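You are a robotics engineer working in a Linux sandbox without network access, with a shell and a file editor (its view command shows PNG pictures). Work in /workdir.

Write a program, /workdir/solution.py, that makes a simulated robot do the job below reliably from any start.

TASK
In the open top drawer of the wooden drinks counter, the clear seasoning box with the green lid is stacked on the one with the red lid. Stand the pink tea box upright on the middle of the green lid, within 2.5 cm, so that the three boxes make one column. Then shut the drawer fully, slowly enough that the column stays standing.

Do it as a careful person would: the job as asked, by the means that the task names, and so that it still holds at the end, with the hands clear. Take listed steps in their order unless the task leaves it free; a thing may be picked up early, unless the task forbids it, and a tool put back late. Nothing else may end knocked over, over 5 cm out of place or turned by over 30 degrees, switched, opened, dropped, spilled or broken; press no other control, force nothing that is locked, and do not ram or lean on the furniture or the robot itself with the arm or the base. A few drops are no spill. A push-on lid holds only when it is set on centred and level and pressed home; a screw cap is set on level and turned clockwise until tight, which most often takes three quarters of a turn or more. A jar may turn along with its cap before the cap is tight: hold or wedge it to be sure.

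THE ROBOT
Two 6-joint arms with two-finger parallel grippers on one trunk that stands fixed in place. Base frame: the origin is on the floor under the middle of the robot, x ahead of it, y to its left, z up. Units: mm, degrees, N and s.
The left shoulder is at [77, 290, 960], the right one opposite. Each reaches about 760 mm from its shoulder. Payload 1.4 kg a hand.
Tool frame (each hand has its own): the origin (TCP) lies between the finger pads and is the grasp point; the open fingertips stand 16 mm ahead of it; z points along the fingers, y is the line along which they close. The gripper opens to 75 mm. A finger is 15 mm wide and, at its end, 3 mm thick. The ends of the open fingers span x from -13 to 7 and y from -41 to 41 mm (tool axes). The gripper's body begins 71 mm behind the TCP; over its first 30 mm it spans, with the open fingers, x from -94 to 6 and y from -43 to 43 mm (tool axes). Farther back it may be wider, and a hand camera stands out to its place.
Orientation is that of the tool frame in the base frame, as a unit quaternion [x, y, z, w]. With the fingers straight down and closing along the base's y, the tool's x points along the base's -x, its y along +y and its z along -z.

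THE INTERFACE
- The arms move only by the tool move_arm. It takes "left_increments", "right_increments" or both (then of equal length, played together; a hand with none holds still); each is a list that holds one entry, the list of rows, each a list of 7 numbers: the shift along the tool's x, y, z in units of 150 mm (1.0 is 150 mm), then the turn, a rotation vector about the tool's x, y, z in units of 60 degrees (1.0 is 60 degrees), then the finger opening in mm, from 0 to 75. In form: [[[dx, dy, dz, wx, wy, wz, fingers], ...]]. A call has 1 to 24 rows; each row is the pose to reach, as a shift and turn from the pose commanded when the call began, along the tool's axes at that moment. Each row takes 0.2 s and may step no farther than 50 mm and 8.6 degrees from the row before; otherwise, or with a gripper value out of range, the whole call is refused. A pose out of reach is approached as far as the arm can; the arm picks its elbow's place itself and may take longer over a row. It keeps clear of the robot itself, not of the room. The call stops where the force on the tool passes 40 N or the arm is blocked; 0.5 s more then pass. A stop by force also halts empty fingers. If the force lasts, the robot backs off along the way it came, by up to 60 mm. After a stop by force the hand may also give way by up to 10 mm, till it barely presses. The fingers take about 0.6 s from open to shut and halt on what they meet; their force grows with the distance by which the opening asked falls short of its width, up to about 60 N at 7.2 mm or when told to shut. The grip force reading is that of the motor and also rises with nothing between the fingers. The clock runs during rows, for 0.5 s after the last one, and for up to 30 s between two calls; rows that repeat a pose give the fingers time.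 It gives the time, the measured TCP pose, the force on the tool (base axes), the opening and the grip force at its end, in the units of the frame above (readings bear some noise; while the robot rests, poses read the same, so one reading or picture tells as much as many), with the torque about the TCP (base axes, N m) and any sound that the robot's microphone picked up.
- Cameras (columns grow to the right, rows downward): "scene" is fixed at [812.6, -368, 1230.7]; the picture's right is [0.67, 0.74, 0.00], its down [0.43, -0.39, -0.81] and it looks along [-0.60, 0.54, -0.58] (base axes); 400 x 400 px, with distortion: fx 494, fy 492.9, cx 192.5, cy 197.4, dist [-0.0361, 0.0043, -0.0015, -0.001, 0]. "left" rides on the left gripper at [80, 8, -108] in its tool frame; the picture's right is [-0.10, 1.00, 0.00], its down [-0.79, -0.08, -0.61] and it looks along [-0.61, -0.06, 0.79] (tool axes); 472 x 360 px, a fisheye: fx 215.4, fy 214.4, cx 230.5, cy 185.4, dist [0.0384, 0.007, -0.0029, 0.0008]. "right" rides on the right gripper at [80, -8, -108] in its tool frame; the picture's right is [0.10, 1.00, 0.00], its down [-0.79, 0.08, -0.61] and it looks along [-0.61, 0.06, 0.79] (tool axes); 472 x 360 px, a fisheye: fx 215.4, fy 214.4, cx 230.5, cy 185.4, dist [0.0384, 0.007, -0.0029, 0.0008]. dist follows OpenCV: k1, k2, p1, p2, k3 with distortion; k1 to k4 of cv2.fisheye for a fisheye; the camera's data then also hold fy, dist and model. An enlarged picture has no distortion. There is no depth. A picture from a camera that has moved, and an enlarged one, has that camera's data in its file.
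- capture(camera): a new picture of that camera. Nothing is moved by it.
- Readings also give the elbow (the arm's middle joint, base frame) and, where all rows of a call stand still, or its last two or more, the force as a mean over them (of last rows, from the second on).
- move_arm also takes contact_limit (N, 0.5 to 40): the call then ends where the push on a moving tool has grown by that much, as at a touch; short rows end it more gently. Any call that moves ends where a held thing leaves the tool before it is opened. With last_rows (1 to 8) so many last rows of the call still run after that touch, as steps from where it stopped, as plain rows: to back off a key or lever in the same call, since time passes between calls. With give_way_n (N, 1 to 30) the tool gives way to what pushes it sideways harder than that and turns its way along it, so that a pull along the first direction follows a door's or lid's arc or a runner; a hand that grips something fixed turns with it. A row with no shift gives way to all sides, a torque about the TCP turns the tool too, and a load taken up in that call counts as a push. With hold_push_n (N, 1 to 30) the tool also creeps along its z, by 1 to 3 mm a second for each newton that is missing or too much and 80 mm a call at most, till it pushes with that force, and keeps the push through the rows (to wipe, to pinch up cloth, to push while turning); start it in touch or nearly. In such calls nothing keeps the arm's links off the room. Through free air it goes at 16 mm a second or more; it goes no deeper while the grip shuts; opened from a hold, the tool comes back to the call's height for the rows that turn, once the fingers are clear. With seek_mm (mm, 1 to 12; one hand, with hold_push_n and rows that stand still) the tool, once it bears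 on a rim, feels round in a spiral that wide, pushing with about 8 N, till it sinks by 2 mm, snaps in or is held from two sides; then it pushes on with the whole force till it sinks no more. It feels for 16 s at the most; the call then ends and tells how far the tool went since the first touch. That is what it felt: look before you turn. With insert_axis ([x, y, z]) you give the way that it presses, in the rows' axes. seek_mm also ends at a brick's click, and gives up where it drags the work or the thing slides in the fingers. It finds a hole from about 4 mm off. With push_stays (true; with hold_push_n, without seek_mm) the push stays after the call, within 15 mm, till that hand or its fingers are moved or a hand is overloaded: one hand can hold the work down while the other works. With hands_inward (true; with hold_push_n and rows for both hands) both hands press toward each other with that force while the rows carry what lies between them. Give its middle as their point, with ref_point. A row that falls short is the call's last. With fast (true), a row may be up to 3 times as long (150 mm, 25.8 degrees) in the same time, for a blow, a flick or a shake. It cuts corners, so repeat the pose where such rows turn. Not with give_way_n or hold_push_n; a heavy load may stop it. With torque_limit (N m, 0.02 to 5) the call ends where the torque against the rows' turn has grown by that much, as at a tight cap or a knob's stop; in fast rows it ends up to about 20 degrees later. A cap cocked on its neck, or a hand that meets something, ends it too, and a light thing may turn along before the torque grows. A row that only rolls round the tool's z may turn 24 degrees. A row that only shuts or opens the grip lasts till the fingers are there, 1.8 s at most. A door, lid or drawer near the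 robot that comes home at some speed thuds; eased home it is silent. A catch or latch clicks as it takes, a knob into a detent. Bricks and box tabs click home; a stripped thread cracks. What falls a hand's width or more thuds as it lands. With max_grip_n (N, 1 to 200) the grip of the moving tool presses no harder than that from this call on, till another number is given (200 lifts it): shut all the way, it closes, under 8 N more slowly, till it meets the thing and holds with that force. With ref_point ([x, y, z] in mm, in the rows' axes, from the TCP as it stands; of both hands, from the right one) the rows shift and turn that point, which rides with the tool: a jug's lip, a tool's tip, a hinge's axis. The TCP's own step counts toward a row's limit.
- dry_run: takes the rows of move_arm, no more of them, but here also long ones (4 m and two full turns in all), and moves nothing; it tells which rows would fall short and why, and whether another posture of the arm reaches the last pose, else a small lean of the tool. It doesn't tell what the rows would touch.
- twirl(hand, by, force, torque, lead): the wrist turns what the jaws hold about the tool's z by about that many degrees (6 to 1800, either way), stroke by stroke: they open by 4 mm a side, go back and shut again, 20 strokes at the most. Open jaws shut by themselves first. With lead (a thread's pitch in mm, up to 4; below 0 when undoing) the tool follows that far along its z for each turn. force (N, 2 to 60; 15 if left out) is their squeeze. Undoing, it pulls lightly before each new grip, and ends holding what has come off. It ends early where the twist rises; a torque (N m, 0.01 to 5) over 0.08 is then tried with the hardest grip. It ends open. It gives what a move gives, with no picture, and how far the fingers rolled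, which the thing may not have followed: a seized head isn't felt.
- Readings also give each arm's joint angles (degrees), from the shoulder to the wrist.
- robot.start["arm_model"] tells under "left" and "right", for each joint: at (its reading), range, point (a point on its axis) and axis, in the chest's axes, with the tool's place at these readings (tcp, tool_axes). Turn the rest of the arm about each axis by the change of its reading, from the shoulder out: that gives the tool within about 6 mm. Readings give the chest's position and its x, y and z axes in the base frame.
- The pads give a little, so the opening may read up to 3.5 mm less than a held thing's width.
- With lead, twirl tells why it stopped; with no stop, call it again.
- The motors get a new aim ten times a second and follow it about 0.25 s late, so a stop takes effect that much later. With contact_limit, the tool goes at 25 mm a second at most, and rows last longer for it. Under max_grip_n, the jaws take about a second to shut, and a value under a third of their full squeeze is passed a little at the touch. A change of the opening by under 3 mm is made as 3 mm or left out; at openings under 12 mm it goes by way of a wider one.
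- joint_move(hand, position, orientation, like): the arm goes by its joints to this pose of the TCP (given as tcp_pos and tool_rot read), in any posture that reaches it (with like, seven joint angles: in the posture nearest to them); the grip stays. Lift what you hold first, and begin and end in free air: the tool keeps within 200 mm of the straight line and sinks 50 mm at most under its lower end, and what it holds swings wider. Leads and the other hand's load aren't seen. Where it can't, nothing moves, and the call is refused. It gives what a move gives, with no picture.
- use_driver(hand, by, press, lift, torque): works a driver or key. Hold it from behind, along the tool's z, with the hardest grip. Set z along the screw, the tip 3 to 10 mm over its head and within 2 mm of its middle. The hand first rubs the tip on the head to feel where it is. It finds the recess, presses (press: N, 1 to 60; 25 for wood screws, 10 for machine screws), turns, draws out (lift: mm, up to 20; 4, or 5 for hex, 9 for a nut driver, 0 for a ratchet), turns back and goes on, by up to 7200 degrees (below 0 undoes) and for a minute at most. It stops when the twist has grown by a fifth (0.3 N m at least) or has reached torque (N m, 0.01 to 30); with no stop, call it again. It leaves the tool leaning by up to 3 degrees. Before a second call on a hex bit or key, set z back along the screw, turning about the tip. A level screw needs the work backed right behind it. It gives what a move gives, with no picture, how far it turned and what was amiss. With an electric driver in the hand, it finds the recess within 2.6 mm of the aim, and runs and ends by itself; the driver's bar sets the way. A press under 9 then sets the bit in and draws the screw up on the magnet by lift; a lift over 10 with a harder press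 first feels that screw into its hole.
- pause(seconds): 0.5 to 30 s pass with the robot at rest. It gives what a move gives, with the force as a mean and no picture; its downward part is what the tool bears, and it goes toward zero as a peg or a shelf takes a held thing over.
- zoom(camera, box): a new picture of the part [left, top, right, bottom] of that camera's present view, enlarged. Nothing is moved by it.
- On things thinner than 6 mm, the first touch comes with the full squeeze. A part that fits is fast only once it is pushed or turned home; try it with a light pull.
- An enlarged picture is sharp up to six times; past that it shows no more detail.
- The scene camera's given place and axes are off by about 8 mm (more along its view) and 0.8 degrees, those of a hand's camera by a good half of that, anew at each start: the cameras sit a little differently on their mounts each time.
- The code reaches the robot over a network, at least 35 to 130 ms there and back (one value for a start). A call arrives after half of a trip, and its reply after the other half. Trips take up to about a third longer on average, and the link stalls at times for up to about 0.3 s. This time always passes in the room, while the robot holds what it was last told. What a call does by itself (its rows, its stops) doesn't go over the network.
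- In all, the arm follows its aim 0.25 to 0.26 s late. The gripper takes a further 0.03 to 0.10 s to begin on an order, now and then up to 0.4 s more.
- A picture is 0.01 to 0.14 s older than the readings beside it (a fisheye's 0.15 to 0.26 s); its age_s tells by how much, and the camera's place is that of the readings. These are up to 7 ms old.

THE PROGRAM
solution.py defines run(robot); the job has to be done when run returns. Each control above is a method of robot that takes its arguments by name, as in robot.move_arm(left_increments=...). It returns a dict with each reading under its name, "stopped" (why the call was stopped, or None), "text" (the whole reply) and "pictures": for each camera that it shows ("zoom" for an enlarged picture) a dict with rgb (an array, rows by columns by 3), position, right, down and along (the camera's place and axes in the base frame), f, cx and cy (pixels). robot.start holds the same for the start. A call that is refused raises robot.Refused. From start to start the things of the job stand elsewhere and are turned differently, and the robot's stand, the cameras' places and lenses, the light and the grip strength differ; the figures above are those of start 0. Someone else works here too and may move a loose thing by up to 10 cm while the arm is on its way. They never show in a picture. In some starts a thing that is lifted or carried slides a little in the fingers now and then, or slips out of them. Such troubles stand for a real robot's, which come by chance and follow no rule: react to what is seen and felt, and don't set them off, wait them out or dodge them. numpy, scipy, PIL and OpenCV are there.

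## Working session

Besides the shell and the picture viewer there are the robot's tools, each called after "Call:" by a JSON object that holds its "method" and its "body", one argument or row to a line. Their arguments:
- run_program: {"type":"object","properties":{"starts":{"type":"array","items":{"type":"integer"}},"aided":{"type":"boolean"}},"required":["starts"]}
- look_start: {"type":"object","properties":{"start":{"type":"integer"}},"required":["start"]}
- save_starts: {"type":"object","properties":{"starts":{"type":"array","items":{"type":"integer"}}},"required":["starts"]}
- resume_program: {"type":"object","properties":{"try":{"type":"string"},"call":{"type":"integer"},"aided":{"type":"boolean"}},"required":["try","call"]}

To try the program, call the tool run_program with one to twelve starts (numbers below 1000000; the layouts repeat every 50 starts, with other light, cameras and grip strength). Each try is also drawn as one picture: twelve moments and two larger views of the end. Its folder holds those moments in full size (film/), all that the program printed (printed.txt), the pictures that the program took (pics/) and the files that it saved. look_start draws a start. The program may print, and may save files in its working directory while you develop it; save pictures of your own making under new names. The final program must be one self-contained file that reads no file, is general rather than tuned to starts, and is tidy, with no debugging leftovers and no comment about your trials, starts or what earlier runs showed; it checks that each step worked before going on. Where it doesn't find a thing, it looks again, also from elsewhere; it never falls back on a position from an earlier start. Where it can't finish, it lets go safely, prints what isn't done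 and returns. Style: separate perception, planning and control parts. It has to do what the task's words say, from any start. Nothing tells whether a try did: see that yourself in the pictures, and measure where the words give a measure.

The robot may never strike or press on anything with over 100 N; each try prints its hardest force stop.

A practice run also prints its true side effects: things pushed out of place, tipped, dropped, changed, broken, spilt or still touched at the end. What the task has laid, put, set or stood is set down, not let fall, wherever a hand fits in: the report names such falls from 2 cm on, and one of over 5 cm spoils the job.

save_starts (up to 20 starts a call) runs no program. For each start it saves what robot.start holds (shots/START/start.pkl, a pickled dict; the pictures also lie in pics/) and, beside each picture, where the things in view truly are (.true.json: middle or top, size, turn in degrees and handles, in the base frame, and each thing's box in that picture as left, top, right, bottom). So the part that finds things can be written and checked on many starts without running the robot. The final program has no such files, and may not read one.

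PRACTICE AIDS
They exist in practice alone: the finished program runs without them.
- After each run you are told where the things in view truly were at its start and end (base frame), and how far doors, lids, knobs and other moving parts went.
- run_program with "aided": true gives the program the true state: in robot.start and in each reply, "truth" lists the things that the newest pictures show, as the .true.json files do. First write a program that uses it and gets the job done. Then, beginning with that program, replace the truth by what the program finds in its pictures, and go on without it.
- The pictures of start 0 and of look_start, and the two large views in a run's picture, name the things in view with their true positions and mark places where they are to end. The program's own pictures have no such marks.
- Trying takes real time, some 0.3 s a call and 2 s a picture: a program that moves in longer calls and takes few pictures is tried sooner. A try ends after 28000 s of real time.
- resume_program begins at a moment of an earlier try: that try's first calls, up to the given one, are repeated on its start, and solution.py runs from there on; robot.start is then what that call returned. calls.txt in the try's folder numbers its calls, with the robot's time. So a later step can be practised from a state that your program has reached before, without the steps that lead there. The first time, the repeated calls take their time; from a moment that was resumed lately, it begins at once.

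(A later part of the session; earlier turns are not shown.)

```bash
cd /workdir; cat src/a_model.py src/a2_arm.py src/d_plan.py
```

```text
"""Stand the pink tea box on the green-lidded seasoning box, then ease the drawer shut.

Parts: models (sizes of the things and of the hand), perception (edge fits of those
models to pictures), planning (reach and clearance), control (moves) and the job.

Lengths are in mm, angles in degrees, poses are 4 x 4 matrices. The drawer frame has its
origin on the floor under the middle of the open drawer's front face, u (x) the way that
the drawer shuts, v (y) to its left and z up.
"""
import copy
import itertools
from dataclasses import dataclass, field, replace

import cv2
import numpy as np
from scipy.spatial.transform import Rotation


class Trouble(Exception):
    """A step of the job could not be done."""


class Setback(Trouble):
    """A step went wrong in a way that a fresh look and a new plan may mend."""


class Stop(Setback):
    """The robot broke a move off."""


# ======================================================================================
# Models
# ======================================================================================

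TEA_SIZE = (130.0, 65.0, 75.0)    # length, width and height when it stands upright
TEA_WEIGHT = 1.9                  # in N
FLOOR_FRICTION = 0.45             # of the tea box in the drawer
LID_SIZE = (93.0, 70.5, 3.0)
LID_TOP = 714.5
FLOOR = 574.0                     # of the drawer
PANEL_THICK, PANEL_HALF, PANEL_FOOT, PANEL_TOP = 13.5, 181.0, 563.0, 791.0
INNER_HALF, WALL_THICK, WALL_TOP, DRAWER_DEPTH = 169.3, 5.7, 773.5, 440.0
INNER_FRONT = PANEL_THICK + WALL_THICK
WORKTOP_UNDER, WORKTOP_TOP, OVERHANG = 808.0, 840.0, 20.5

OPEN = 75.0                       # gap of the open fingers
TIP = 16.0                        # fingertips ahead of the TCP
# Outline of the open finger on the tool's +y side, as the hand's camera sees it.
FINGER_OUTER = ((6, 41.3, 12), (6, 43.4, 0), (6, 45.9, -12), (6, 53.5, -30), (6, 60.6, -47), (6, 62.5, -58))
FINGER_INNER = ((4, 37.8, 15), (-6.5, 37.5, 12), (-23.4, 38, -7), (-50, 40.7, -30))


def pose(position=(0, 0, 0), axes=None):
    matrix = np.eye(4)
    matrix[:3, 3] = position
    if axes is not None:
        matrix[:3, :3] = axes
    return matrix


def turn(*vector):
    """Rotation matrix of a rotation vector."""
    return cv2.Rodrigues(np.radians(np.array(vector, float)))[0]


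def turn_vector(axes):
    return Rotation.from_matrix(axes).as_rotvec(degrees=True)


def level_pose(x, y, yaw, z=0.0):
    return pose((x, y, z), turn(0, 0, yaw))


def inverse(matrix):
    return pose(-matrix[:3, 3] @ matrix[:3, :3], matrix[:3, :3].T)


def transform(matrix, points):
    return np.asarray(points, float) @ matrix[:3, :3].T + matrix[:3, 3]


def nudged(poses, change):
    """The poses shifted by change[:3] and turned about their own origins by change[3:]."""
    result = poses.copy()
    result[..., :3, 3] += change[:3]
    result[..., :3, :3] = turn(*change[3:]) @ poses[..., :3, :3]
    return result


def grid(*choices):
    """All combinations of these choices, one in each row."""
    return np.array(list(itertools.product(*choices)), float)


def wrap(angle, period=360.0):
    return (angle + period / 2) % period - period / 2


@dataclass
class Block:
    """A cuboid: the pose of its middle and its half sizes."""
    pose: np.ndarray
    half: np.ndarray

    @staticmethod
    def spanning(xs, ys, zs):
        ends = np.array([xs, ys, zs], float)
        return Block(pose(ends.mean(1)), np.abs(ends[:, 1] - ends[:, 0]) / 2)

    def moved(self, matrix):
        return Block(matrix @ self.pose, self.half)

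    def corners(self):
        return transform(self.pose, grid((-1, 1), (-1, 1), (-1, 1)) * self.half)

    def distance(self, points):
        """Signed distance of points from the surface."""
        beyond = np.abs((points - self.pose[:3, 3]) @ self.pose[:3, :3]) - self.half
        return np.linalg.norm(np.maximum(beyond, 0), axis=-1) + np.minimum(beyond.max(-1), 0)

    def entry(self, rays):
        """Multiple of each ray from the origin at which it enters the block, or inf."""
        eye = -self.pose[:3, 3] @ self.pose[:3, :3]
        slope = 1 / (rays @ self.pose[:3, :3] + 1e-12)
        low, high = (-self.half - eye) * slope, (self.half - eye) * slope
        enter, leave = np.minimum(low, high).max(-1), np.maximum(low, high).min(-1)
        return np.where((enter < leave) & (enter > 0), enter, np.inf)


@dataclass
class Layout:
    """What is known of the drawer and of the things in it."""
    drawer: np.ndarray                # x, y, yaw of the drawer frame in the base frame
    opening: float                    # how far the drawer stands out
    lid: np.ndarray = None            # u, v, yaw of the green lid
    tea: np.ndarray = None            # u, v, yaw of the tea box, if it rests somewhere
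    tea_size: tuple = TEA_SIZE        # its length, width and height as it lies
    tea_foot: float = FLOOR

    @property
    def frame(self):
        return level_pose(*self.drawer)

    @property
    def tea_on_lid(self):
        return self.tea is not None and self.tea_foot == LID_TOP

    def pushed_in(self, distance):
        return replace(self, drawer=self.drawer + distance * self.frame[:3, 0], opening=self.opening - distance)

    def blocks(self):
        """All known bodies by name, in the drawer frame."""
        outer, edge = INNER_HALF + WALL_THICK, self.opening - OVERHANG
        sides, heights = (PANEL_THICK, DRAWER_DEPTH), (PANEL_FOOT, WALL_TOP)
        blocks = {
            "panel": Block.spanning((0, PANEL_THICK), (-PANEL_HALF, PANEL_HALF), (PANEL_FOOT, PANEL_TOP)),
            "front": Block.spanning((PANEL_THICK, INNER_FRONT), (-outer, outer), heights),
            "left wall": Block.spanning(sides, (INNER_HALF, outer), heights),
            "right wall": Block.spanning(sides, (-outer, -INNER_HALF), heights),
            "floor": Block.spanning(sides, (-outer, outer), (PANEL_FOOT, FLOOR)),
            "worktop": Block.spanning((edge, edge + 500), (-450, 450), (WORKTOP_UNDER, WORKTOP_TOP)),
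        }
        if self.lid is not None:
            half, under = np.array(LID_SIZE) / 2, LID_TOP - LID_SIZE[2]
            blocks["lid"] = Block(level_pose(*self.lid, under + half[2]), half)
            blocks["stack"] = Block(level_pose(*self.lid, (under + FLOOR) / 2),
                                    np.array([half[0], half[1], (under - FLOOR) / 2]))
        if self.tea is not None:
            half = np.array(self.tea_size) / 2
            blocks["tea"] = Block(level_pose(*self.tea, self.tea_foot + half[2]), half)
        return blocks


SHOULDERS = {"left": (60.0, 300.0, 960.0), "right": (60.0, -300.0, 960.0)}
JOINT_RANGES = np.array([(-148, 173), (-88, 118), (2, 175), (-88, 88), (2, 178), (-118, 118)], float)
SHOULDER_LINK, UPPER_ARM, FOREARM, FOREARM_BEND, WRIST_LINK = 20.0, 264.0, 252.2, 13.76, 74.0
STIFFNESS = np.array((1400, 1400, 1400, 175, 175, 175))        # of the joints, in N mm per degree
FRICTION_LAG = np.array((0.25, 0.65, 0.4, 0.25, 0.2, 0.2))      # by which the moving joints trail their command
WRIST = np.array((-44.0, 0.0, -166.2))        # in the tool frame
# Sections (z, least x, outer y) through the open finger; x ends at 7 and y begins at OPEN / 2.
FINGER_SECTIONS = ((16, -8, 41), (8, -13, 42), (0, -18, 43.5), (-12, -30, 46), (-22, -42, 50), (-32, -56, 54.5),
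                   (-45, -96, 61), (-58, -96, 62.5), (-72, -96, 62.5), (-86, -96, 62.5))


class Posture:
    """Where the joints of an arm lie for tool poses that are given in the base frame."""

    def __init__(self, hand, tools):
        side, shoulder = (1 if hand == "left" else -1), np.array(SHOULDERS[hand])
        x, y, z, self.tcp = (tools[..., :3, column] for column in range(4))
        wrist = self.tcp + tools[..., :3, :3] @ WRIST
        swing = np.arctan2((wrist - shoulder)[..., 1], (wrist - shoulder)[..., 0])
        out = np.stack([np.cos(swing), np.sin(swing), 0 * swing], -1)
        up = np.broadcast_to((0.0, 0.0, 1.0), out.shape)
        across = np.cross(up, out)

        def dot(a, b):
            return (a * b).sum(-1)

        def slanted(angle):
            return np.sin(angle)[..., None] * out + np.cos(angle)[..., None] * up

        pitch = np.arctan2(-dot(z, out), -z[..., 2])
        motor = slanted(pitch + np.pi / 2)
        knuckle, root = wrist + WRIST_LINK * slanted(pitch), shoulder + SHOULDER_LINK * out
        span = np.linalg.norm(knuckle - root, axis=-1)
        lift = np.arctan2(dot(knuckle - root, out), (knuckle - root)[..., 2]) - np.arccos(
            np.clip((UPPER_ARM ** 2 + span ** 2 - FOREARM ** 2) / (2 * UPPER_ARM * span), -1, 1))
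        bend = np.radians(180 + FOREARM_BEND) - np.arccos(
            np.clip((UPPER_ARM ** 2 + FOREARM ** 2 - span ** 2) / (2 * UPPER_ARM * FOREARM), -1, 1))
        joints = np.degrees(np.stack([
            -side * swing, lift, bend, pitch + np.pi - lift - bend,
            np.pi / 2 + side * np.arcsin(np.clip(dot(z, across), -1, 1)),
            side * np.arctan2(-dot(y, motor), -dot(x, motor))], -1))
        self.margin = np.minimum(np.minimum(joints - JOINT_RANGES[:, 0], JOINT_RANGES[:, 1] - joints).min(-1),
                                 (UPPER_ARM + FOREARM - span) / 2)
        self.pivots = (root - SHOULDER_LINK * out, root, root + UPPER_ARM * slanted(lift), knuckle, wrist, wrist)
        self.axes = (up, across, across, across, motor, z)

    def balls(self):
        """Middles and radii of balls that cover the forearm and the wrist."""
        (elbow, knuckle, wrist), motor = self.pivots[2:5], self.axes[4]
        balls = [(wrist + reach * motor, 38.0) for reach in (0, 35, 66)]
        balls += [((knuckle + wrist) / 2 + 50 * motor, 30.0)]
        balls += [(knuckle + part * (elbow - knuckle), 42.0) for part in np.linspace(0, 1, 7)]
        return np.stack([middle for middle, _ in balls], -2), np.array([radius for _, radius in balls])

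    def overshoot(self, way, force, point):
        """The motion by which the command has to pass the tool as it moves this way and pushes at a point."""
        pivots, axes = np.array(self.pivots), np.array(self.axes)
        per_joint = np.c_[np.radians(np.cross(axes, self.tcp - pivots)), axes].T
        torques = (np.cross(point - pivots, force) * axes).sum(1)
        turning = np.linalg.lstsq(per_joint, way, rcond=None)[0] / max(np.linalg.norm(way), 1e-6)
        motion = np.eye(4)
        for pivot, axis, angle in zip(pivots, axes, torques / STIFFNESS + FRICTION_LAG * np.tanh(30 * turning)):
            motion = motion @ pose(pivot, turn(*(angle * axis))) @ pose(-pivot)
        return motion


def hand_balls(hand, gap):
    """Middles and radii of balls that cover a hand, in its tool frame."""
    points = []
    for z, back, outer in FINGER_SECTIONS:
        for x in np.linspace(back, 7, 2 + int((7 - back) / 18)):
            points += [(x, side * (y + (gap - OPEN) / 2), z, 0) for y in (OPEN / 2, outer) for side in (-1, 1)]
    points += itertools.product(np.linspace(-94, 6, 6), (-43, 0, 43), (-71, -101), (0,))
    points += [(WRIST[0], 0, z, 34) for z in (-110, -140, -175)]
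    aside = 8 if hand == "left" else -8
    points += [(84, aside, -113, 20)] + [(x, aside, -125, 9) for x in (0, 20, 40, 60)]
    points = np.array(points, float)
    return points[:, :3], points[:, 3]


# ======================================================================================
# Planning (all poses in the drawer frame)
# ======================================================================================

LEAST_ROOM, LEAST_MARGIN = 7.0, 4.0     # from obstacles (mm) and from the joints' ends (degrees)
LEAST_EASE = -0.5                       # where nothing better is to be had; see Space.ease
BERTH = 25.0                            # that the arm gives to things on its way
GRASP_DEPTH = 26.0                      # of the TCP under the top of the tea box
HOVER = GRASP_DEPTH + TIP + 14.0        # of the TCP over its place in the grasp
CARRY = 32.0                            # of the carried box over the lid
DRAG_INSET = 11.0                       # of the dragging fingertip from the edge of the box's top
DRAG_PRESS = 5.5                        # of that fingertip, in N
STAND_OFF = 40.0                        # of the fingertips, at the least, from the drawer's front before they push
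VIEW_HEIGHT = 885.0                     # of the TCP while its camera looks the drawer over
CHANGE_OF_HANDS = 0.2                   # merit that the other hand has to gain over the one named first
BEAM = Block.spanning((-130, 130), (-420, 420), (820, 890))       # of the robot, in the base frame
TRUNK = Block.spanning((-110, 110), (-110, 110), (0, 1500))


def tool_pose(position, yaw=0.0, lean=0.0, roll=0.0):
    """Fingers down and the camera behind them; lean points them ahead and roll to the left."""
    return pose(position, turn(0, 0, yaw) @ turn(roll, 0, 0) @ turn(0, -lean, 0) @ np.diag([-1.0, 1.0, -1.0]))


def shifted(poses, *shift):
    return pose(shift) @ poses


def difference(goal, start):
    """Shift and rotation vector that lead from one pose to the other."""
    return np.r_[goal[:3, 3] - start[:3, 3], turn_vector(goal[:3, :3] @ start[:3, :3].T)]


def stride(change):
    return max(np.linalg.norm(change[:3]), 4 * np.linalg.norm(change[3:]))


def line(corners, step):
    """Poses along straight lines through the corners, from the first on."""
    poses = [corners[0]]
    for start, goal in zip(corners, corners[1:]):
        change = difference(goal, start)
        count = max(1, int(np.ceil(stride(change) / step)))
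        poses += [nudged(start, change * index / count) for index in range(1, count + 1)]
    return np.array(poses)


class Space:
    """Reach and clearance of one arm in a layout; held is the tea box in the tool frame."""

    def __init__(self, layout, hand, error, gap=OPEN, held=None, ignore=(), least_room=LEAST_ROOM):
        self.frame, self.hand, self.error, self.least_room = layout.frame, hand, error, least_room
        edge = layout.opening - OVERHANG
        blocks = layout.blocks()
        blocks["crockery"] = Block.spanning((edge + 15, edge + 500), (-700, 700), (WORKTOP_TOP, 970))
        blocks["counter"] = Block.spanning((layout.opening - 30, edge + 500), (-700, 700), (0, PANEL_FOOT))
        for side in (-1, 1):
            blocks[f"doors {side}"] = Block.spanning((layout.opening - 35, edge + 500), (side * 200, side * 700),
                                                     (0, WORKTOP_UNDER))
        blocks["handle"] = Block.spanning((-35, 0), (-90, 90), (690, 712))
        blocks["beam"], blocks["trunk"] = (part.moved(inverse(self.frame)) for part in (BEAM, TRUNK))
        self.blocks = {name: block for name, block in blocks.items() if name not in ignore}
        self.points, self.radii = hand_balls(hand, gap)
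        if held is not None:
            points = grid(np.linspace(-1, 1, 7), (-1, 0, 1), (-1, 0, 1)) * held.half
            self.points = np.vstack([self.points, transform(held.pose, points)])
< truncated lines 320-332 >
...n([(self.blocks[name].distance(points) - radii).min(-1) for name in names or self.blocks], 0)

    def reach(self, tools):
        """How easily each row of poses is reached: under 0 it is not, and 1 is with room to spare."""
        return np.minimum((self.margin(tools).min(-1) - LEAST_MARGIN) / 5, 1)

    def ease(self, tools):
        """The same, with clearance taken into account."""
        ease = self.reach(tools)
        for column in range(tools.shape[1]):
            able = ease >= LEAST_EASE
            if able.any():
                ease[able] = np.minimum(ease[able], (self.room(tools[able, column]) - self.least_room) / 8)
        return ease

    def route(self, start, goal, berth=BERTH):
        """Corners of a short way between two poses that keeps clear, by this berth where it can; or None."""
        ends = np.array([start, goal])
        rooms, least_margin = self.room(ends), min(LEAST_MARGIN, self.margin(ends).min())

        def lack(poses):
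            """By how much the poses fall short of the reach and room that are wanted, less so near the ends."""
            from_ends = np.linalg.norm(poses[..., None, :3, 3] - ends[:, :3, 3], axis=-1)
            wanted = np.minimum((rooms + 0.1 * from_ends).min(-1), berth)
            return np.maximum(np.maximum(wanted - self.room(poses), 4 * (least_margin - self.margin(poses))), 0)

        way = line(ends, max(18.0, stride(difference(goal, start)) / 14))
        if len(way) < 3 or lack(line(ends, 10.0)).max() < 2:
            return ends
        offsets = grid(*[(0, -1, 1)] * 3)
        for step in (45, 45, 30, 20, 13, 8, 5, 3):
            options = np.array([shifted(way[1:-1], *(step * offset)) for offset in offsets]).swapaxes(0, 1)
            way[1:-1] = tautest(start, options, goal, 5 * lack(options) ** 2)
        poses = line(way, 10.0)
        clear = self.room(poses).min() > min(rooms.min(), LEAST_ROOM) - 2.5
        return way if clear and self.margin(poses).min() > min(least_margin, 1) - 1 else None


def tautest(start, options, goal, costs):
    """One pose of each row of options, so that they cost least and make short, even steps from start to goal."""
    def strain(first, second):
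        squares = ((first[:, None, :3, 3] - second[:, :3, 3]) ** 2).sum(-1)
        return squares * (1 + squares / 2500)

    totals, choices = strain(start[None], options[0])[0] + costs[0], []
    for before, row, cost in zip(options, options[1:], costs[1:]):
        sums = totals[:, None] + strain(before, row)
        choices.append(sums.argmin(0))
        totals = sums.min(0) + cost
    chosen = [np.argmin(totals + strain(goal[None], options[-1])[0])]
    for choice in reversed(choices):
        chosen.insert(0, choice[chosen[0]])
    return options[np.arange(len(options)), chosen]


@dataclass
class Plan:
    """A hand and its pose in the tea box's frame: for a grasp, or for a fingertip on the top."""
    hand: str
    tool: np.ndarray
    merit: float
    yaw_on_lid: float = None          # if the box is grasped
    shift: np.ndarray = None          # if it is dragged


def on_lid(layout, yaw):
    """Pose of the tea box as it is to stand on the lid."""
    return level_pose(*layout.lid[:2], layout.lid[2] + yaw, LID_TOP + TEA_SIZE[2] / 2)


def drawn_back(tools):
    return tools @ pose((0, 0, -HOVER - 10))


def graded(ease):
    """The merit of an ease: much less where reach or room are short, and none where they are too short."""
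    return np.where(ease >= LEAST_EASE, ease - 0.8 * (ease < 0), -np.inf)


def plan_pick(layout, errors):
    """The best grasp of the tea box, where it stands, with which a hand also reaches the lid; or None."""
    flips = [flip for flip in (0, 180) if abs(wrap(layout.tea[2] + flip)) < 125]
    ways = grid(flips, range(-30, 46, 3), range(-40, 41, 8))
    grasps = np.array([tool_pose((along, 0, TEA_SIZE[2] / 2 - GRASP_DEPTH), flip, lean) for flip, lean, along in ways])
    costs = (ways[:, 2] / 36) ** 2 + np.abs(ways[:, 1]) / 150
    taking = layout.blocks()["tea"].pose @ grasps
    taking = np.stack([taking, shifted(taking, 0, 0, HOVER)], 1)
    best = None
    for yaw, (rank, hand) in itertools.product((0, -15, 15), enumerate(errors)):
        space = Space(layout, hand, errors[hand], ignore=("tea",))
        placing = np.array([on_lid(layout, yaw + flip) for flip in ways[:, 0]]) @ grasps
        tools = np.concatenate([taking, np.stack([placing, shifted(placing, 0, 0, CARRY), drawn_back(placing)], 1)], 1)
        cost, to_beat = costs + abs(yaw) / 25 + rank * CHANGE_OF_HANDS, best.merit if best else -np.inf
        hopeful = np.flatnonzero(graded(space.reach(tools)) - cost > to_beat)
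        if len(hopeful):
            merits = graded(space.ease(tools[hopeful])) - cost[hopeful]
            if merits.max() > to_beat:
                index = hopeful[merits.argmax()]
                best = Plan(hand, grasps[index], merits.max(), yaw_on_lid=yaw + ways[index, 0])
    return best


def can_lift_out(layout, error, pick):
    """Whether the grasped box has a way up between the drawer's front and the worktop."""
    box = layout.blocks()["tea"]
    space = Space(replace(layout, tea=None), pick.hand, error, TEA_SIZE[1], Block(inverse(pick.tool), box.half))
    return space.route(shifted(box.pose @ pick.tool, 0, 0, CARRY),
                       shifted(on_lid(layout, pick.yaw_on_lid) @ pick.tool, 0, 0, CARRY)) is not None


def plan_place(layout, hand, error, held, box, here):
    """The tool pose that best stands the held box at this pose or close to it; or None.

    A pose over which the hand hovers already is preferred.
    """
    ways = grid((-8, 0, 8), (-8, 0, 8), range(-24, 25, 8), range(-12, 13, 3))
    tools = np.array([box @ level_pose(*way[:3]) @ pose(axes=turn(0, way[3], 0)) for way in ways]) @ inverse(held.pose)
    ease = Space(layout, hand, error).ease(np.stack([tools, shifted(tools, 0, 0, CARRY), drawn_back(tools)], 1))
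    merits = np.where(ease > LEAST_EASE, 2 * np.minimum(ease, 0.5), -np.inf) - np.abs(ways) @ (0.08, 0.12, 0.02, 0.15)
    merits -= [0.06 * min(stride(difference(shifted(tool, 0, 0, CARRY), here)), 20) for tool in tools]
    return tools[merits.argmax()] if np.isfinite(merits.max()) else None


def good_spots(layout, errors):
    """Rows of u, v and merit for the places beside the stack from which the tea box could be picked."""
    layout, us, spots = replace(layout, tea_size=TEA_SIZE, tea_foot=FLOOR), np.arange(135, 241, 15), []
    for v in -np.sign(layout.lid[1]) * np.array((48, 65, 84)):
        picks = [plan_pick(replace(layout, tea=np.array([u, v, 0.0])), errors) for u in us]
        merits = np.convolve([pick.merit if pick else -2.5 for pick in picks], (0.25, 0.5, 0.25), "valid")
        spots += [(u, v, merit) for u, merit, pick in zip(us[1:], merits, picks[1:]) if pick]
    return np.array(spots)


def worth(place, spots):
    """The merit of the best spot near a place, less something for the way to it."""
    return np.max(spots[:, 2] - np.linalg.norm(spots[:, :2] - place[:2], axis=1) / 30)


def drag_goals(layout, spots):
    """(worth, shift) of the straight slides that leave the tea box in a better place, best first."""
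    blocks = layout.blocks()
    rim = transform(blocks["tea"].pose, grid(np.linspace(-1, 1, 9), (-1, 0, 1), (0,)) * blocks["tea"].half)

    def room(shift):
        return min(blocks[name].distance(rim + shift).min() for name in ("front", "left wall", "right wall", "stack"))

    shifts = [np.r_[spot[:2] - layout.tea[:2], 0] for spot in spots]
    shifts += [length * turn(0, 0, angle)[:, 0] for angle in range(0, 360, 15) for length in (15, 25, 40, 60)]
    goals = [(worth(layout.tea + shift, spots) - np.linalg.norm(shift) / 250, shift) for shift in shifts
             if np.linalg.norm(shift) > 12 and all(room(part * shift) > min(room(0), 8) - 1 for part in (0.3, 0.6, 1))]
    least = min(worth(layout.tea, spots) + 0.3, spots[:, 2].max() - 0.6)
    return sorted((goal for goal in goals if goal[0] > least), key=lambda goal: -goal[0])


def fingertip(tool):
    """The corner, in the tool frame, by which the upper finger of an open hand that leans this way touches a top."""
    return np.array([-7 * np.sign(tool[2, 0]), OPEN / 2 * np.sign(tool[2, 1]), TIP])


def touches_on_top(box):
    """Tool poses with one fingertip on the box's top and the other beside it, the points touched, and their costs.

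    Poses and points are given in the box's frame.
    """
    places = grid(range(-52, 53, 13), np.array((-1, 0, 1)) * (box.half[1] - DRAG_INSET), (box.half[2],))
    body, hand = Block(pose(), box.half), hand_balls("right", OPEN)[0]
    tools, points, costs = [], [], []
    for yaw, lean, roll in grid(range(-105, 106, 15), range(-32, 41, 8), (-27, -20, -11, 11, 20, 27)):
        tool = tool_pose((0, 0, 0), yaw, lean, roll)
        tool = tool @ pose(-fingertip(tool))
        lower_finger = transform(tool, hand[hand[:, 1] * roll < 0])
        for place in places[body.distance(places[:, None] + lower_finger).min(1) > LEAST_ROOM]:
            tools.append(shifted(tool, *place))
            points.append(place)
            costs.append((place[0] / 70) ** 2 + (lean / 70) ** 2 + abs(yaw) / 100 + 0.6 * (abs(roll) != 20)
                         + 0.3 * (roll * place[1] <= 0))
    return np.array(tools), np.array(points), np.array(costs)


def steadiness(box, points, shift):
    """How many times as hard the box could be pulled, at these points of its top, before it tips."""
    way = shift[:2] @ box.pose[:2, :2] / np.linalg.norm(shift) + 1e-9
    ahead = box.half[:2] - np.sign(way) * points[:, :2]
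    upright = DRAG_PRESS * ahead + TEA_WEIGHT * box.half[:2]
    tipping = FLOOR_FRICTION * (DRAG_PRESS + TEA_WEIGHT) * 2 * box.half[2] * np.abs(way)
    return np.where(ahead > 8 + 20 * np.abs(way), upright / tipping, 0).min(1)


def plan_drag(layout, errors, spots, failures, least_ease):
    """The best way to slide the tea box toward the spots by a fingertip on its top, or None.

    The hand is not readily leant as it was in drags that have failed.
    """
    box = layout.blocks()["tea"]
    touches, points, costs = touches_on_top(box)
    for failure in failures:
        costs += np.linalg.norm(touches[:, 2, :3] - failure.tool[2, :3], axis=1) < 0.05
    starts, goals, best = box.pose @ touches, drag_goals(layout, spots), None
    for rank, hand in enumerate(errors):
        space = Space(layout, hand, errors[hand], ignore=("tea",))
        ease = space.ease(np.stack([starts, shifted(starts, 0, 0, 30)], 1))
        for value, shift in goals:
            steady, to_beat = steadiness(box, points, shift), best.merit if best else -np.inf
            gain = value - costs + np.minimum(steady - 1.6, 0) - rank * CHANGE_OF_HANDS
            hopeful = np.flatnonzero((ease >= least_ease) & (steady > 1.3) & (ease + gain > to_beat))
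            if len(hopeful):
                ends = shifted(starts[hopeful], *(1.2 * shift))
                both = np.minimum(ease[hopeful], space.ease(np.stack([ends, shifted(ends, 0, 0, 30)], 1)))
                merits = np.where(both >= least_ease, both + gain[hopeful], -np.inf)
                if merits.max() > to_beat:
                    best = Plan(hand, touches[hopeful[merits.argmax()]], merits.max(), shift=shift)
    return best


def plan_step(layout, errors, spots, failures):
    """What to do with the tea box next: to pick it or, from where that is awkward, to drag it; or None."""
    pick = plan_pick(layout, errors)
    if pick and not can_lift_out(layout, errors[pick.hand], pick):
        pick = None
    if layout.tea_on_lid or not len(spots):
        return pick
    if pick and max(pick.merit + 0.9, worth(layout.tea, spots) + 0.3) > spots[:, 2].max():
        return pick
    return (plan_drag(layout, errors, spots, failures, 0) or pick
            or plan_drag(layout, errors, spots, failures, LEAST_EASE))


def plan_view(layout, hand, error, near=(125, 20)):
    """A pose over the drawer from which this hand's camera sees into it."""
    ways = grid(range(35, 176, 15), range(-70, 111, 15), (-30, -15, 0), (0, 8, 16, 24))
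    tools = np.array([tool_pose((u, v, VIEW_HEIGHT), yaw, lean) for u, v, yaw, lean in ways])
    costs = (((ways - (*near, 0, 0)) / (60, 60, 40, 25)) ** 2).sum(1)
    return tools[np.argmax(4 * Space(layout, hand, error, least_room=35).ease(tools[:, None]) - costs)]


@dataclass
class Push:
    """A hand and its poses, with the shut fingertips on the drawer's front, before and after it is shut."""
    hand: str
    first: np.ndarray
    last: np.ndarray
    length: float

    def at(self, depth):
        part = np.clip(depth / max(self.length, 1), 0, 1)
        between = nudged(self.first, part * difference(self.last, self.first))
        return shifted(between, depth - part * self.length, 0, 0)


def plan_push(layout, errors):
    """The push that shuts the drawer with the most room and reach to spare, or None."""
    aims = grid(range(-45, 46, 15), range(10, 91, 10))
    drawer, best = ("panel", "handle", "front", "left wall", "right wall", "floor", "lid", "stack", "tea"), None
    for hand in SHOULDERS:
        before = Space(layout, hand, errors[hand], gap=0)
        behind = Space(layout, hand, errors[hand], gap=0, ignore=drawer, least_room=20)
        for v, z, spin in itertools.product(range(-135, 136, 45), (660, 745), (0, -90, 90, 180)):
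            tools = np.array([tool_pose((0, v, z), *aim) @ pose((0, 0, -TIP), turn(0, 0, spin)) for aim in aims])
            lever = np.linalg.norm((tools[:, :3, :3] @ ((0, 0, TIP) - WRIST))[:, 1:], axis=1)
            firsts = before.ease(np.stack([shifted(tools, -back, 0, 0) for back in (16, STAND_OFF)], 1))
            lasts = np.minimum(behind.ease(shifted(tools, layout.opening, 0, 0)[:, None]),
                               behind.reach(shifted(tools, layout.opening + 20, 0, 0)[:, None]))
            lasts[before.room(shifted(tools, -16, 0, 0), ("panel", "handle")) < LEAST_ROOM] = -1
            firsts, lasts = (np.where(ease >= 0, ease - lever / 80, -np.inf) for ease in (firsts, lasts))
            firsts += np.minimum(before.room(shifted(tools, -STAND_OFF, 0, 0)), 30) / 20
            merits = firsts[:, None] + lasts - np.linalg.norm(aims[:, None] - aims, axis=-1) / 100 - abs(v) / 500
            first, last = np.unravel_index(merits.argmax(), merits.shape)
            if merits[first, last] > (best[0] if best else -np.inf):
                ends = [tools[first], shifted(tools[last], layout.opening, 0, 0)]
                if behind.ease(line(ends, 40)[None])[0] >= 0:
                    best = (merits[first, last], Push(hand, *ends, layout.opening))


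def plan_stand_off(space, push):
    """The pose with the most room from which the hand can go straight into the push."""
    tools = np.array([push.at(-STAND_OFF - extra) for extra in (0, 10, 20, 30)])
    return tools[np.argmax(np.where(space.reach(tools[:, None]) > 0.5, space.room(tools), -np.inf))]
```

```bash
cd /workdir; cat src/e_control.py src/f_job.py
```

```text
# ======================================================================================
# Control
# ======================================================================================

ROW_TIME, MOST_ROWS, LONGEST_ROW = 0.2, 24, 34.0        # of a call to move_arm
GRIP_FORCE = 16.0                                       # in N: holds the tea box and doesn't dent it
PARKED = {"left": tool_pose((235, 310, 1000)), "right": tool_pose((235, -310, 1000))}
LOOKOUTS = [tool_pose((x, y, 1010), yaw, 10)             # of the right hand, in the search for the drawer
            for x, y, yaw in ((420, -120, 20), (480, -30, 40), (380, 30, 0), (450, -220, -25))]


class Arm:
    """One arm, moved by its true poses in the base frame.

    error leads from the readings to those poses, and doubt is how far off it may have got since the last look.
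    """

    def __init__(self, robot, hand):
        self.robot, self.hand = robot, hand
        self.take(robot.start)
        self.command, self.opening, self.held = self.read, OPEN, None
        self.error, self.doubt = np.zeros(6), 30.0
        picture = robot.start["pictures"][hand]
        self.given_mount = inverse(self.read) @ View(picture).pose
        mount = find_mount(picture, self.read)
        self.mount = self.given_mount if mount is None else mount

    def take(self, reply):
        self.read = pose(reply[self.hand + "_tcp_pos"], Rotation.from_quat(reply[self.hand + "_tool_rot"]).as_matrix())
        self.gap, self.force = reply[self.hand + "_finger_gap"], np.array(reply[self.hand + "_wrist_force"])

    @property
    def pose(self):
        return nudged(self.read, self.error)

    @property
    def lag(self):
        return difference(self.read, self.command)

    @property
    def grips_tea(self):
        return self.opening == 0 and -8 < self.gap - TEA_SIZE[1] < 5

    def view(self, picture=None):
        """A picture of the hand's camera, new unless one is given."""
        view = View(picture or self.robot.capture(camera=self.hand)["pictures"][self.hand])
        view.mask_hand(self.mount, self.gap)
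        self.read = view.pose @ inverse(self.given_mount)
        return view

    def play(self, aims, **options):
        """Command these poses of the readings, a row for each and more where they lie far apart."""
        aims = line([self.command, *aims], LONGEST_ROW)[1:]
        for first in range(0, len(aims), MOST_ROWS):
            part, before, lag = aims[first:first + MOST_ROWS], self.read, self.lag
            steps = inverse(self.command) @ part
            rows = [[*(step[:3, 3] / 150).tolist(), *(turn_vector(step[:3, :3]) / 60).tolist(), float(self.opening)]
                    for step in steps]
            reply = self.robot.move_arm(**{self.hand + "_increments": [rows]}, **options)
            self.take(reply)
            self.command = part[-1]
            self.doubt = min(self.doubt + 0.04 * stride(difference(self.read, before)), max(self.doubt, 18))
            if reply["stopped"]:
                self.command = self.read
                raise Stop(reply["stopped"])
            if "out of reach" in reply["text"]:
                self.command = nudged(self.read, -lag)
                raise Setback("a pose was out of reach")
            if self.held is not None and not self.grips_tea:
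                raise Setback("the tea box has left the fingers")

    def aim(self, goal, way, force=(0, 0, 0), tip=(0, 0, 0)):
        """The command that brings the tool, going this way, to a true pose where its tip pushes with a force."""
        if self.held is not None:
            force, tip = (0, 0, TEA_WEIGHT), self.held.pose[:3, 3]
        goal = nudged(goal, -self.error)
        return Posture(self.hand, goal).overshoot(way, np.array(force), transform(goal, tip)) @ goal

    def follow(self, corners, speed):
        """Go through these true poses in free air."""
        poses = line([self.pose, *corners], speed * ROW_TIME)
        aims = [self.aim(goal, difference(goal, start)) for start, goal in zip(poses, poses[1:])]
        self.play([self.aim(poses[0], difference(poses[1], poses[0])), *aims, aims[-1]])

    def recalibrate(self, goal):
        """Mend the record of the command, which a stop may have spoilt, after a free move to this pose."""
        miss = difference(goal, self.pose)
        if stride(miss) > 10:
            self.command = nudged(self.command, -miss)

    def advance(self, goal, speed):
        """Go to a true pose with the command as far ahead of the tool as it is now."""
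        aims = line([self.command, nudged(goal, -self.error - self.lag)], speed * ROW_TIME)
        self.play([*aims[1:], aims[-1]])

    def line_up(self, goal):
        """Creep down to a near pose till the fingers straddle it; not back up, where friction makes steps unsure."""
        for _ in range(5):
            goal = shifted(goal, 0, 0, min(self.pose[2, 3] - goal[2, 3], 0))
            miss = difference(goal, self.pose)
            if abs(miss[:3] @ goal[:3, 1]) < 1.5 and stride(miss) < 6:
                return
            self.advance(goal, 40)

    def press_along(self, goals, forces, tip):
        """Take the tip through true poses, a row for each, while it pushes with these forces."""
        way = difference(goals[-1], goals[0])
        self.play([self.aim(goal, way, force, tip) for goal, force in zip(goals, forces)])

    def lower(self, goal):
        """Lower the held box toward a true pose until something bears it; whether something did."""
        self.follow([shifted(goal, 0, 0, 16)], 50)
        stalls = 0
        for _ in range(10):
            height = self.pose[2, 3] - goal[2, 3]
            self.advance(shifted(goal, 0, 0, height - 7), 25)
            stalls = stalls + 1 if self.pose[2, 3] - goal[2, 3] > height - 2.5 else 0
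            if stalls > (height > 7) + (height > 12):
                return True
        return False

    def grip(self, opening):
        self.opening, self.held = opening, None
        self.play([self.command] * 6, max_grip_n=GRIP_FORCE)


# ======================================================================================
# The job
# ======================================================================================

MOST_ROUNDS = 20                  # of looking, planning and acting on the tea box
WELL_CENTRED = 12.0               # the tea box's greatest distance from the middle of the lid
DRAG_STEP = 12.0                  # between two checks that the dragged box comes along
DRAG_SLIP = 1.1                   # way of the dragging fingertip over that of the box
PUSH_SPEED = 45.0                 # of the drawer, in mm per second
PUSH_DOUBT = 35.0                 # how far the fingertips may be from where they are reckoned, once the hand is level
CREEP_STEP = 2.0                  # of the drawer, wherever its stop may be
RUNNING_FORCE, JAM_FORCE = 12.0, 30.0     # in N: what moves a drawer if that can't be felt, and what is too much
HOME_PUSH = 8.0                   # in N, beyond the force that moves the drawer, at its stop


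class Job:
    """The steps of the job, and what is known so far of the arms and the layout."""

    def __init__(self, robot):
        self.robot = robot
        self.arms = {hand: Arm(robot, hand) for hand in SHOULDERS}
        self.arm, self.layout, self.taken_from = self.arms["right"], None, None
        self.spots, self.spot_grounds, self.failed_drags = None, None, []

    @property
    def errors(self):
        """The error of each arm's readings, with the working hand first."""
        return {arm.hand: arm.error for arm in (self.arm, *self.arms.values())}

    @property
    def here(self):
        """Pose of the working hand in the drawer frame."""
        return inverse(self.layout.frame) @ self.arm.pose

    def space(self, **options):
        return Space(self.layout, self.arm.hand, self.arm.error, self.arm.gap, self.arm.held, **options)

    def scene_view(self):
        return View(self.robot.capture(camera="scene")["pictures"]["scene"])

    # ---------------------------------------------------------------------------- looking

    def find_things(self):
        """Find the drawer, best by the scene camera; failing that by a hand's, from one place after another."""
        found = []
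        for hand, arm in self.arms.items():
            found.append(find_drawer(arm.view(self.robot.start["pictures"][hand]), arm.pose @ arm.mount, (2, 1.5)))
            arm.follow([PARKED[hand]], 200)
        view = self.scene_view()
        found.append(find_drawer(view, view.pose, (6, 0.6), [layout.drawer for layout in found if layout]))
        self.layout = next((layout for layout in reversed(found) if layout), None)
        for lookout in LOOKOUTS:
            if self.layout is None:
                self.arm.follow([lookout], 150)
                self.layout = find_drawer(self.arm.view(), self.arm.pose @ self.arm.mount, (2, 1.5))
        if self.layout is None:
            raise Trouble("the drawer with the green lid was not found")

    def look(self, afresh=False):
        """Bring the layout and the working arm's error up to date; whether the picture allowed it."""
        arm = self.arm
        view = arm.view()
        if arm.held is not None:
            panel = seen_from(arm.pose @ arm.mount, self.layout)["panel"]
            arm.held = find_held(view, arm.mount, arm.held, panel) or arm.held
            view.mask_block(arm.held.moved(inverse(arm.mount)))
        found = track(view, arm.pose @ arm.mount, self.layout, arm.doubt, afresh)
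        if found:
            camera, self.layout = found
            arm.error, arm.doubt = difference(camera @ inverse(arm.mount), arm.read), 3.0
        return bool(found)

    def survey(self):
        """Look the drawer over from above, from several places if need be."""
        for near in ((125, 20), (125, 90), (170, -40), (60, 20)):
            self.move(plan_view(self.layout, self.arm.hand, self.arm.error, near))
            if self.look(afresh=True) and self.layout.tea is not None:
                return
        raise Trouble("the tea box was not found in the drawer")

    # ----------------------------------------------------------------------------- moving

    def way_to(self, goal, berth=BERTH):
        way = self.space().route(self.here, goal, berth)
        if way is None:
            raise Setback("no clear way for the hand")
        return way

    def move(self, goal, speed=130, berth=BERTH):
        """Go to a pose in the open."""
        self.arm.follow(self.layout.frame @ np.array(self.way_to(goal, berth)[1:]), speed)
        self.arm.recalibrate(self.layout.frame @ goal)

    def work_with(self, hand):
        if self.arm.hand != hand and stride(difference(self.arm.pose, PARKED[self.arm.hand])) > 50:
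            self.move(inverse(self.layout.frame) @ PARKED[self.arm.hand], 200)
        self.arm = self.arms[hand]

    def travel(self, goal):
        """Go to the pose that goal() gives, and look again wherever the room gets tight."""
        for _ in range(10):
            poses = line(self.way_to(goal()), 10.0)
            gone = 10.0 * np.arange(len(poses))
            tight = (self.space().room(poses) < self.arm.doubt + 0.08 * gone) & (gone > 50)
            count = tight.argmax() if tight.any() else len(poses)
            self.arm.follow(self.layout.frame @ poses[count - 1:0:-2][::-1], 110)
            if stride(difference(poses[count - 1], self.here)) > 22:
                raise Setback("something held the hand up")
            self.look()
            if count == len(poses) and stride(difference(goal(), poses[-1])) < 12:
                return
        raise Setback("the hand did not get to its place")

    def hover(self, tool, height):
        """Bring the hand to this height over a pose that is given in the tea box's frame."""
        planned = self.layout.tea

        def above(extra):
            if self.layout.tea is None or np.linalg.norm(wrap(self.layout.tea - planned, 180)) > 12:
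                raise Setback("the tea box has been moved")
            if abs(self.layout.tea[2] - planned[2]) > 90:
                self.layout.tea[2] = planned[2] + wrap(self.layout.tea[2] - planned[2], 180)
            return shifted(self.layout.blocks()["tea"].pose @ tool, 0, 0, height + extra)

        self.travel(lambda: above(30))
        self.arm.follow([self.layout.frame @ above(8)], 60)
        self.look()
        self.arm.line_up(self.layout.frame @ above(0))
        return above(-height)

    # ----------------------------------------------------------------------- the tea box

    def pick(self, plan):
        """Grasp the tea box and lift it clear of what it stood on."""
        arm = self.arm
        grasp = self.layout.frame @ self.hover(plan.tool, HOVER - 6)
        arm.advance(grasp, 45)
        if 4 < arm.pose[2, 3] - grasp[2, 3] < 22:
            arm.advance(grasp, 30)
        if arm.pose[2, 3] - grasp[2, 3] < 12:
            arm.grip(0)
        if not arm.grips_tea:
            arm.grip(OPEN)
            arm.follow([shifted(grasp, 0, 0, HOVER)], 60)
            raise Setback("the fingers did not get hold of the tea box")
        box = self.layout.blocks()["tea"]
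        arm.held, self.taken_from = Block(inverse(plan.tool), box.half), box.pose
        self.layout = replace(self.layout, tea=None)
        arm.follow([shifted(grasp, 0, 0, 35)], 60)
        self.look()

    def placing(self, box):
        tool = plan_place(self.layout, self.arm.hand, self.arm.error, self.arm.held, box, self.here)
        if tool is None:
            raise Setback("the place for the tea box is out of reach with this grasp")
        return tool

    def carry_to_lid(self, plan):
        """Raise the held box beside the stack, take it across and stand it on the lid."""
        def target():
            return on_lid(self.layout, plan.yaw_on_lid)

        aside = self.here[1, 3] - self.layout.lid[1]
        beside = shifted(self.placing(target()), 0, aside, CARRY)
        if abs(aside) > 60 and self.space().ease(beside[None, None])[0] >= 0:
            self.travel(lambda: beside)
        self.set_down(target, LID_TOP)

    def set_down(self, target, foot):
        """Stand the held box at the pose that target() gives, let go of it and draw the hand back."""
        arm = self.arm
        self.travel(lambda: shifted(self.placing(target()), 0, 0, CARRY))
        if not arm.lower(self.layout.frame @ self.placing(target())):
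            raise Setback("nothing bore the tea box where it was to stand")
        box = self.here @ arm.held.pose
        arm.grip(OPEN)
        self.layout = replace(self.layout, tea=np.r_[box[:2, 3], np.degrees(np.arctan2(box[1, 0], box[0, 0]))],
                              tea_foot=foot)
        arm.follow([drawn_back(arm.pose)], 60)

    def free_hand(self):
        """After a setback, put back the tea box if it is still held, and open the fingers."""
        arm = self.arm
        if arm.held is not None:
            arm.take(self.robot.pause(seconds=1.0))
        if arm.held is not None and arm.grips_tea:
            self.look()
            self.set_down(lambda: self.taken_from, self.layout.tea_foot)
        elif arm.opening != OPEN:
            arm.grip(OPEN)

    def drag(self, plan):
        """Slide the tea box over the drawer's floor by a fingertip on its top, as long as it comes along."""
        arm, frame = self.arm, self.layout.frame
        touch = self.hover(plan.tool, 7)
        tip, down = fingertip(plan.tool), np.array((0, 0, -DRAG_PRESS))
        pull = frame[:3, :3] @ plan.shift * FLOOR_FRICTION * (DRAG_PRESS + TEA_WEIGHT) / np.linalg.norm(plan.shift)
        stations = frame @ line([touch, shifted(touch, *(DRAG_SLIP * plan.shift))], DRAG_STEP)
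        self.failed_drags.append(plan)
        arm.advance(stations[0], 25)
        first = transform(self.here, tip)
        arm.press_along([stations[0]] * 6, np.linspace(0 * down, down + pull / 2, 6), tip)
        for start, goal in zip(stations, stations[1:]):
            gone = transform(self.here, tip) - first
            if abs(transform(self.here, tip)[2] - transform(touch, tip)[2]) > 8:
                break
            if np.linalg.norm(gone) > 10 and stays_behind(arm.view(), arm.pose @ arm.mount, self.layout, gone):
                break
            arm.press_along(line([start, goal], 5), itertools.repeat(down + pull), tip)
        else:
            self.failed_drags.pop()
            self.layout = replace(self.layout, tea=self.layout.tea + plan.shift)
        arm.press_along([arm.pose] * 4, np.linspace(down, 0 * down, 4), tip)
        arm.follow([shifted(arm.pose, 0, 0, 30)], 60)

    def next_step(self):
        """Plan what to do with the tea box; the good spots are worked out anew if their grounds have changed."""
        grounds = np.r_[self.layout.lid[:2] / 6, self.arms["left"].error[3:], self.arms["right"].error[3:]]
        if self.spots is None or np.abs(grounds - self.spot_grounds).max() > 1.2:
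            self.spots, self.spot_grounds = good_spots(self.layout, self.errors), grounds
        return plan_step(self.layout, self.errors, self.spots, self.failed_drags)

    def column_stands(self):
        return self.layout.tea_on_lid and np.linalg.norm((self.layout.tea - self.layout.lid)[:2]) < WELL_CENTRED

    def build_column(self):
        plan = self.layout.tea is not None and self.next_step()
        self.work_with(plan.hand if plan else "right")
        for _ in range(MOST_ROUNDS):
            try:
                self.free_hand()
                self.survey()
                if self.column_stands():
                    return
                if self.layout.tea_size != TEA_SIZE:
                    raise Trouble("the tea box has fallen over")
                plan = self.next_step()
                if plan is None:
                    raise Trouble("no hand can get at the tea box")
                if plan.hand != self.arm.hand:
                    self.work_with(plan.hand)
                elif plan.shift is not None:
                    self.drag(plan)
                else:
                    self.pick(plan)
                    self.carry_to_lid(plan)
            except Setback as setback:
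                print(f"Trying again: {setback}.")
        raise Trouble("the tea box did not come to stand on the lid")

    # ------------------------------------------------------------------------ the drawer

    @property
    def tip_depth(self):
        return transform(self.here, (0, 0, TIP))[0]

    @property
    def push_force(self):
        return -self.arm.force @ self.layout.frame[:3, 0]

    def run_drawer_in(self, push):
        """Push the drawer till it is nearly shut; the force with which it runs."""
        forces = []
        for _ in range(25):
            step = min(push.length - PUSH_DOUBT - 5 - self.tip_depth, 40)
            if step < 5:
                return np.median(forces[-4:]) if len(forces) > 1 else RUNNING_FORCE
            self.arm.advance(self.layout.frame @ push.at(self.tip_depth + step), PUSH_SPEED)
            forces.append(self.push_force)
            if self.push_force > JAM_FORCE:
                break
        raise Setback("the drawer does not run in")

    def creep_to_stop(self, push, running_force):
        """Ease the drawer on, a small step at a time, till it bears against something; how deep that is."""
        was_hard = False
        for _ in range(80):
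            before, step = self.tip_depth, CREEP_STEP / 2 if was_hard else CREEP_STEP
            try:
                self.arm.play([shifted(self.arm.command, *(part * step * self.layout.frame[:3, 0]))
                               for part in (0.25, 0.5, 0.75, 1, 1)])
            except Stop:
                return before
            hard = self.push_force > running_force + HOME_PUSH
            if hard and (self.push_force > JAM_FORCE or (was_hard and self.tip_depth - before < 0.5 * step)):
                return self.tip_depth
            if self.tip_depth > push.length + PUSH_DOUBT + 15:
                break
            was_hard = hard
        raise Trouble("the drawer's stop was not felt")

    def push_drawer(self):
        """Push the drawer's front with the shut fingers until the drawer bears against its stop."""
        push = plan_push(self.layout, self.errors)
        if push is None:
            raise Trouble("no hand can push the drawer all the way")
        self.work_with(push.hand)
        arm, frame, depth = self.arm, self.layout.frame, 0.0
        if arm.doubt > 20:
            self.move(plan_view(self.layout, arm.hand, arm.error))
            self.look()
        arm.grip(0)
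        self.move(plan_stand_off(self.space(), push), berth=BERTH + PUSH_DOUBT)
        try:
            arm.advance(frame @ push.at(-20), PUSH_SPEED)
            depth = self.creep_to_stop(push, self.run_drawer_in(push))
        finally:
            depth = np.clip(max(depth, self.tip_depth), 0, push.length)
            self.layout = self.layout.pushed_in(depth)
            arm.follow([frame @ push.at(depth - 90)], 80)
        if self.layout.opening > PUSH_DOUBT:
            raise Setback(f"the drawer stopped {self.layout.opening:.0f} mm short of shut")

    def shut_drawer(self):
        for _ in range(3):
            try:
                return self.push_drawer()
            except Setback as setback:
                print(f"Trying again: {setback}.")
        raise Trouble("the drawer could not be pushed home")

    def withdraw(self):
        """Let go of whatever is held, and take the working hand out of the way."""
        if self.layout is not None:
            self.free_hand()
            self.move(inverse(self.layout.frame) @ PARKED[self.arm.hand], 170)


def run(robot):
    job = Job(robot)
    steps = {"finding the drawer": job.find_things,
             "standing the tea box on the green lid": job.build_column,
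             "shutting the drawer": job.shut_drawer}
    try:
        for name in list(steps):
            steps[name]()
            del steps[name]
    except (Trouble, robot.Refused) as trouble:
        print(f"Not done: {', '.join(steps)} ({trouble}).")
    try:
        job.withdraw()
    except (Trouble, robot.Refused) as trouble:
        print(f"The hand could not be drawn back all the way: {trouble}.")
```

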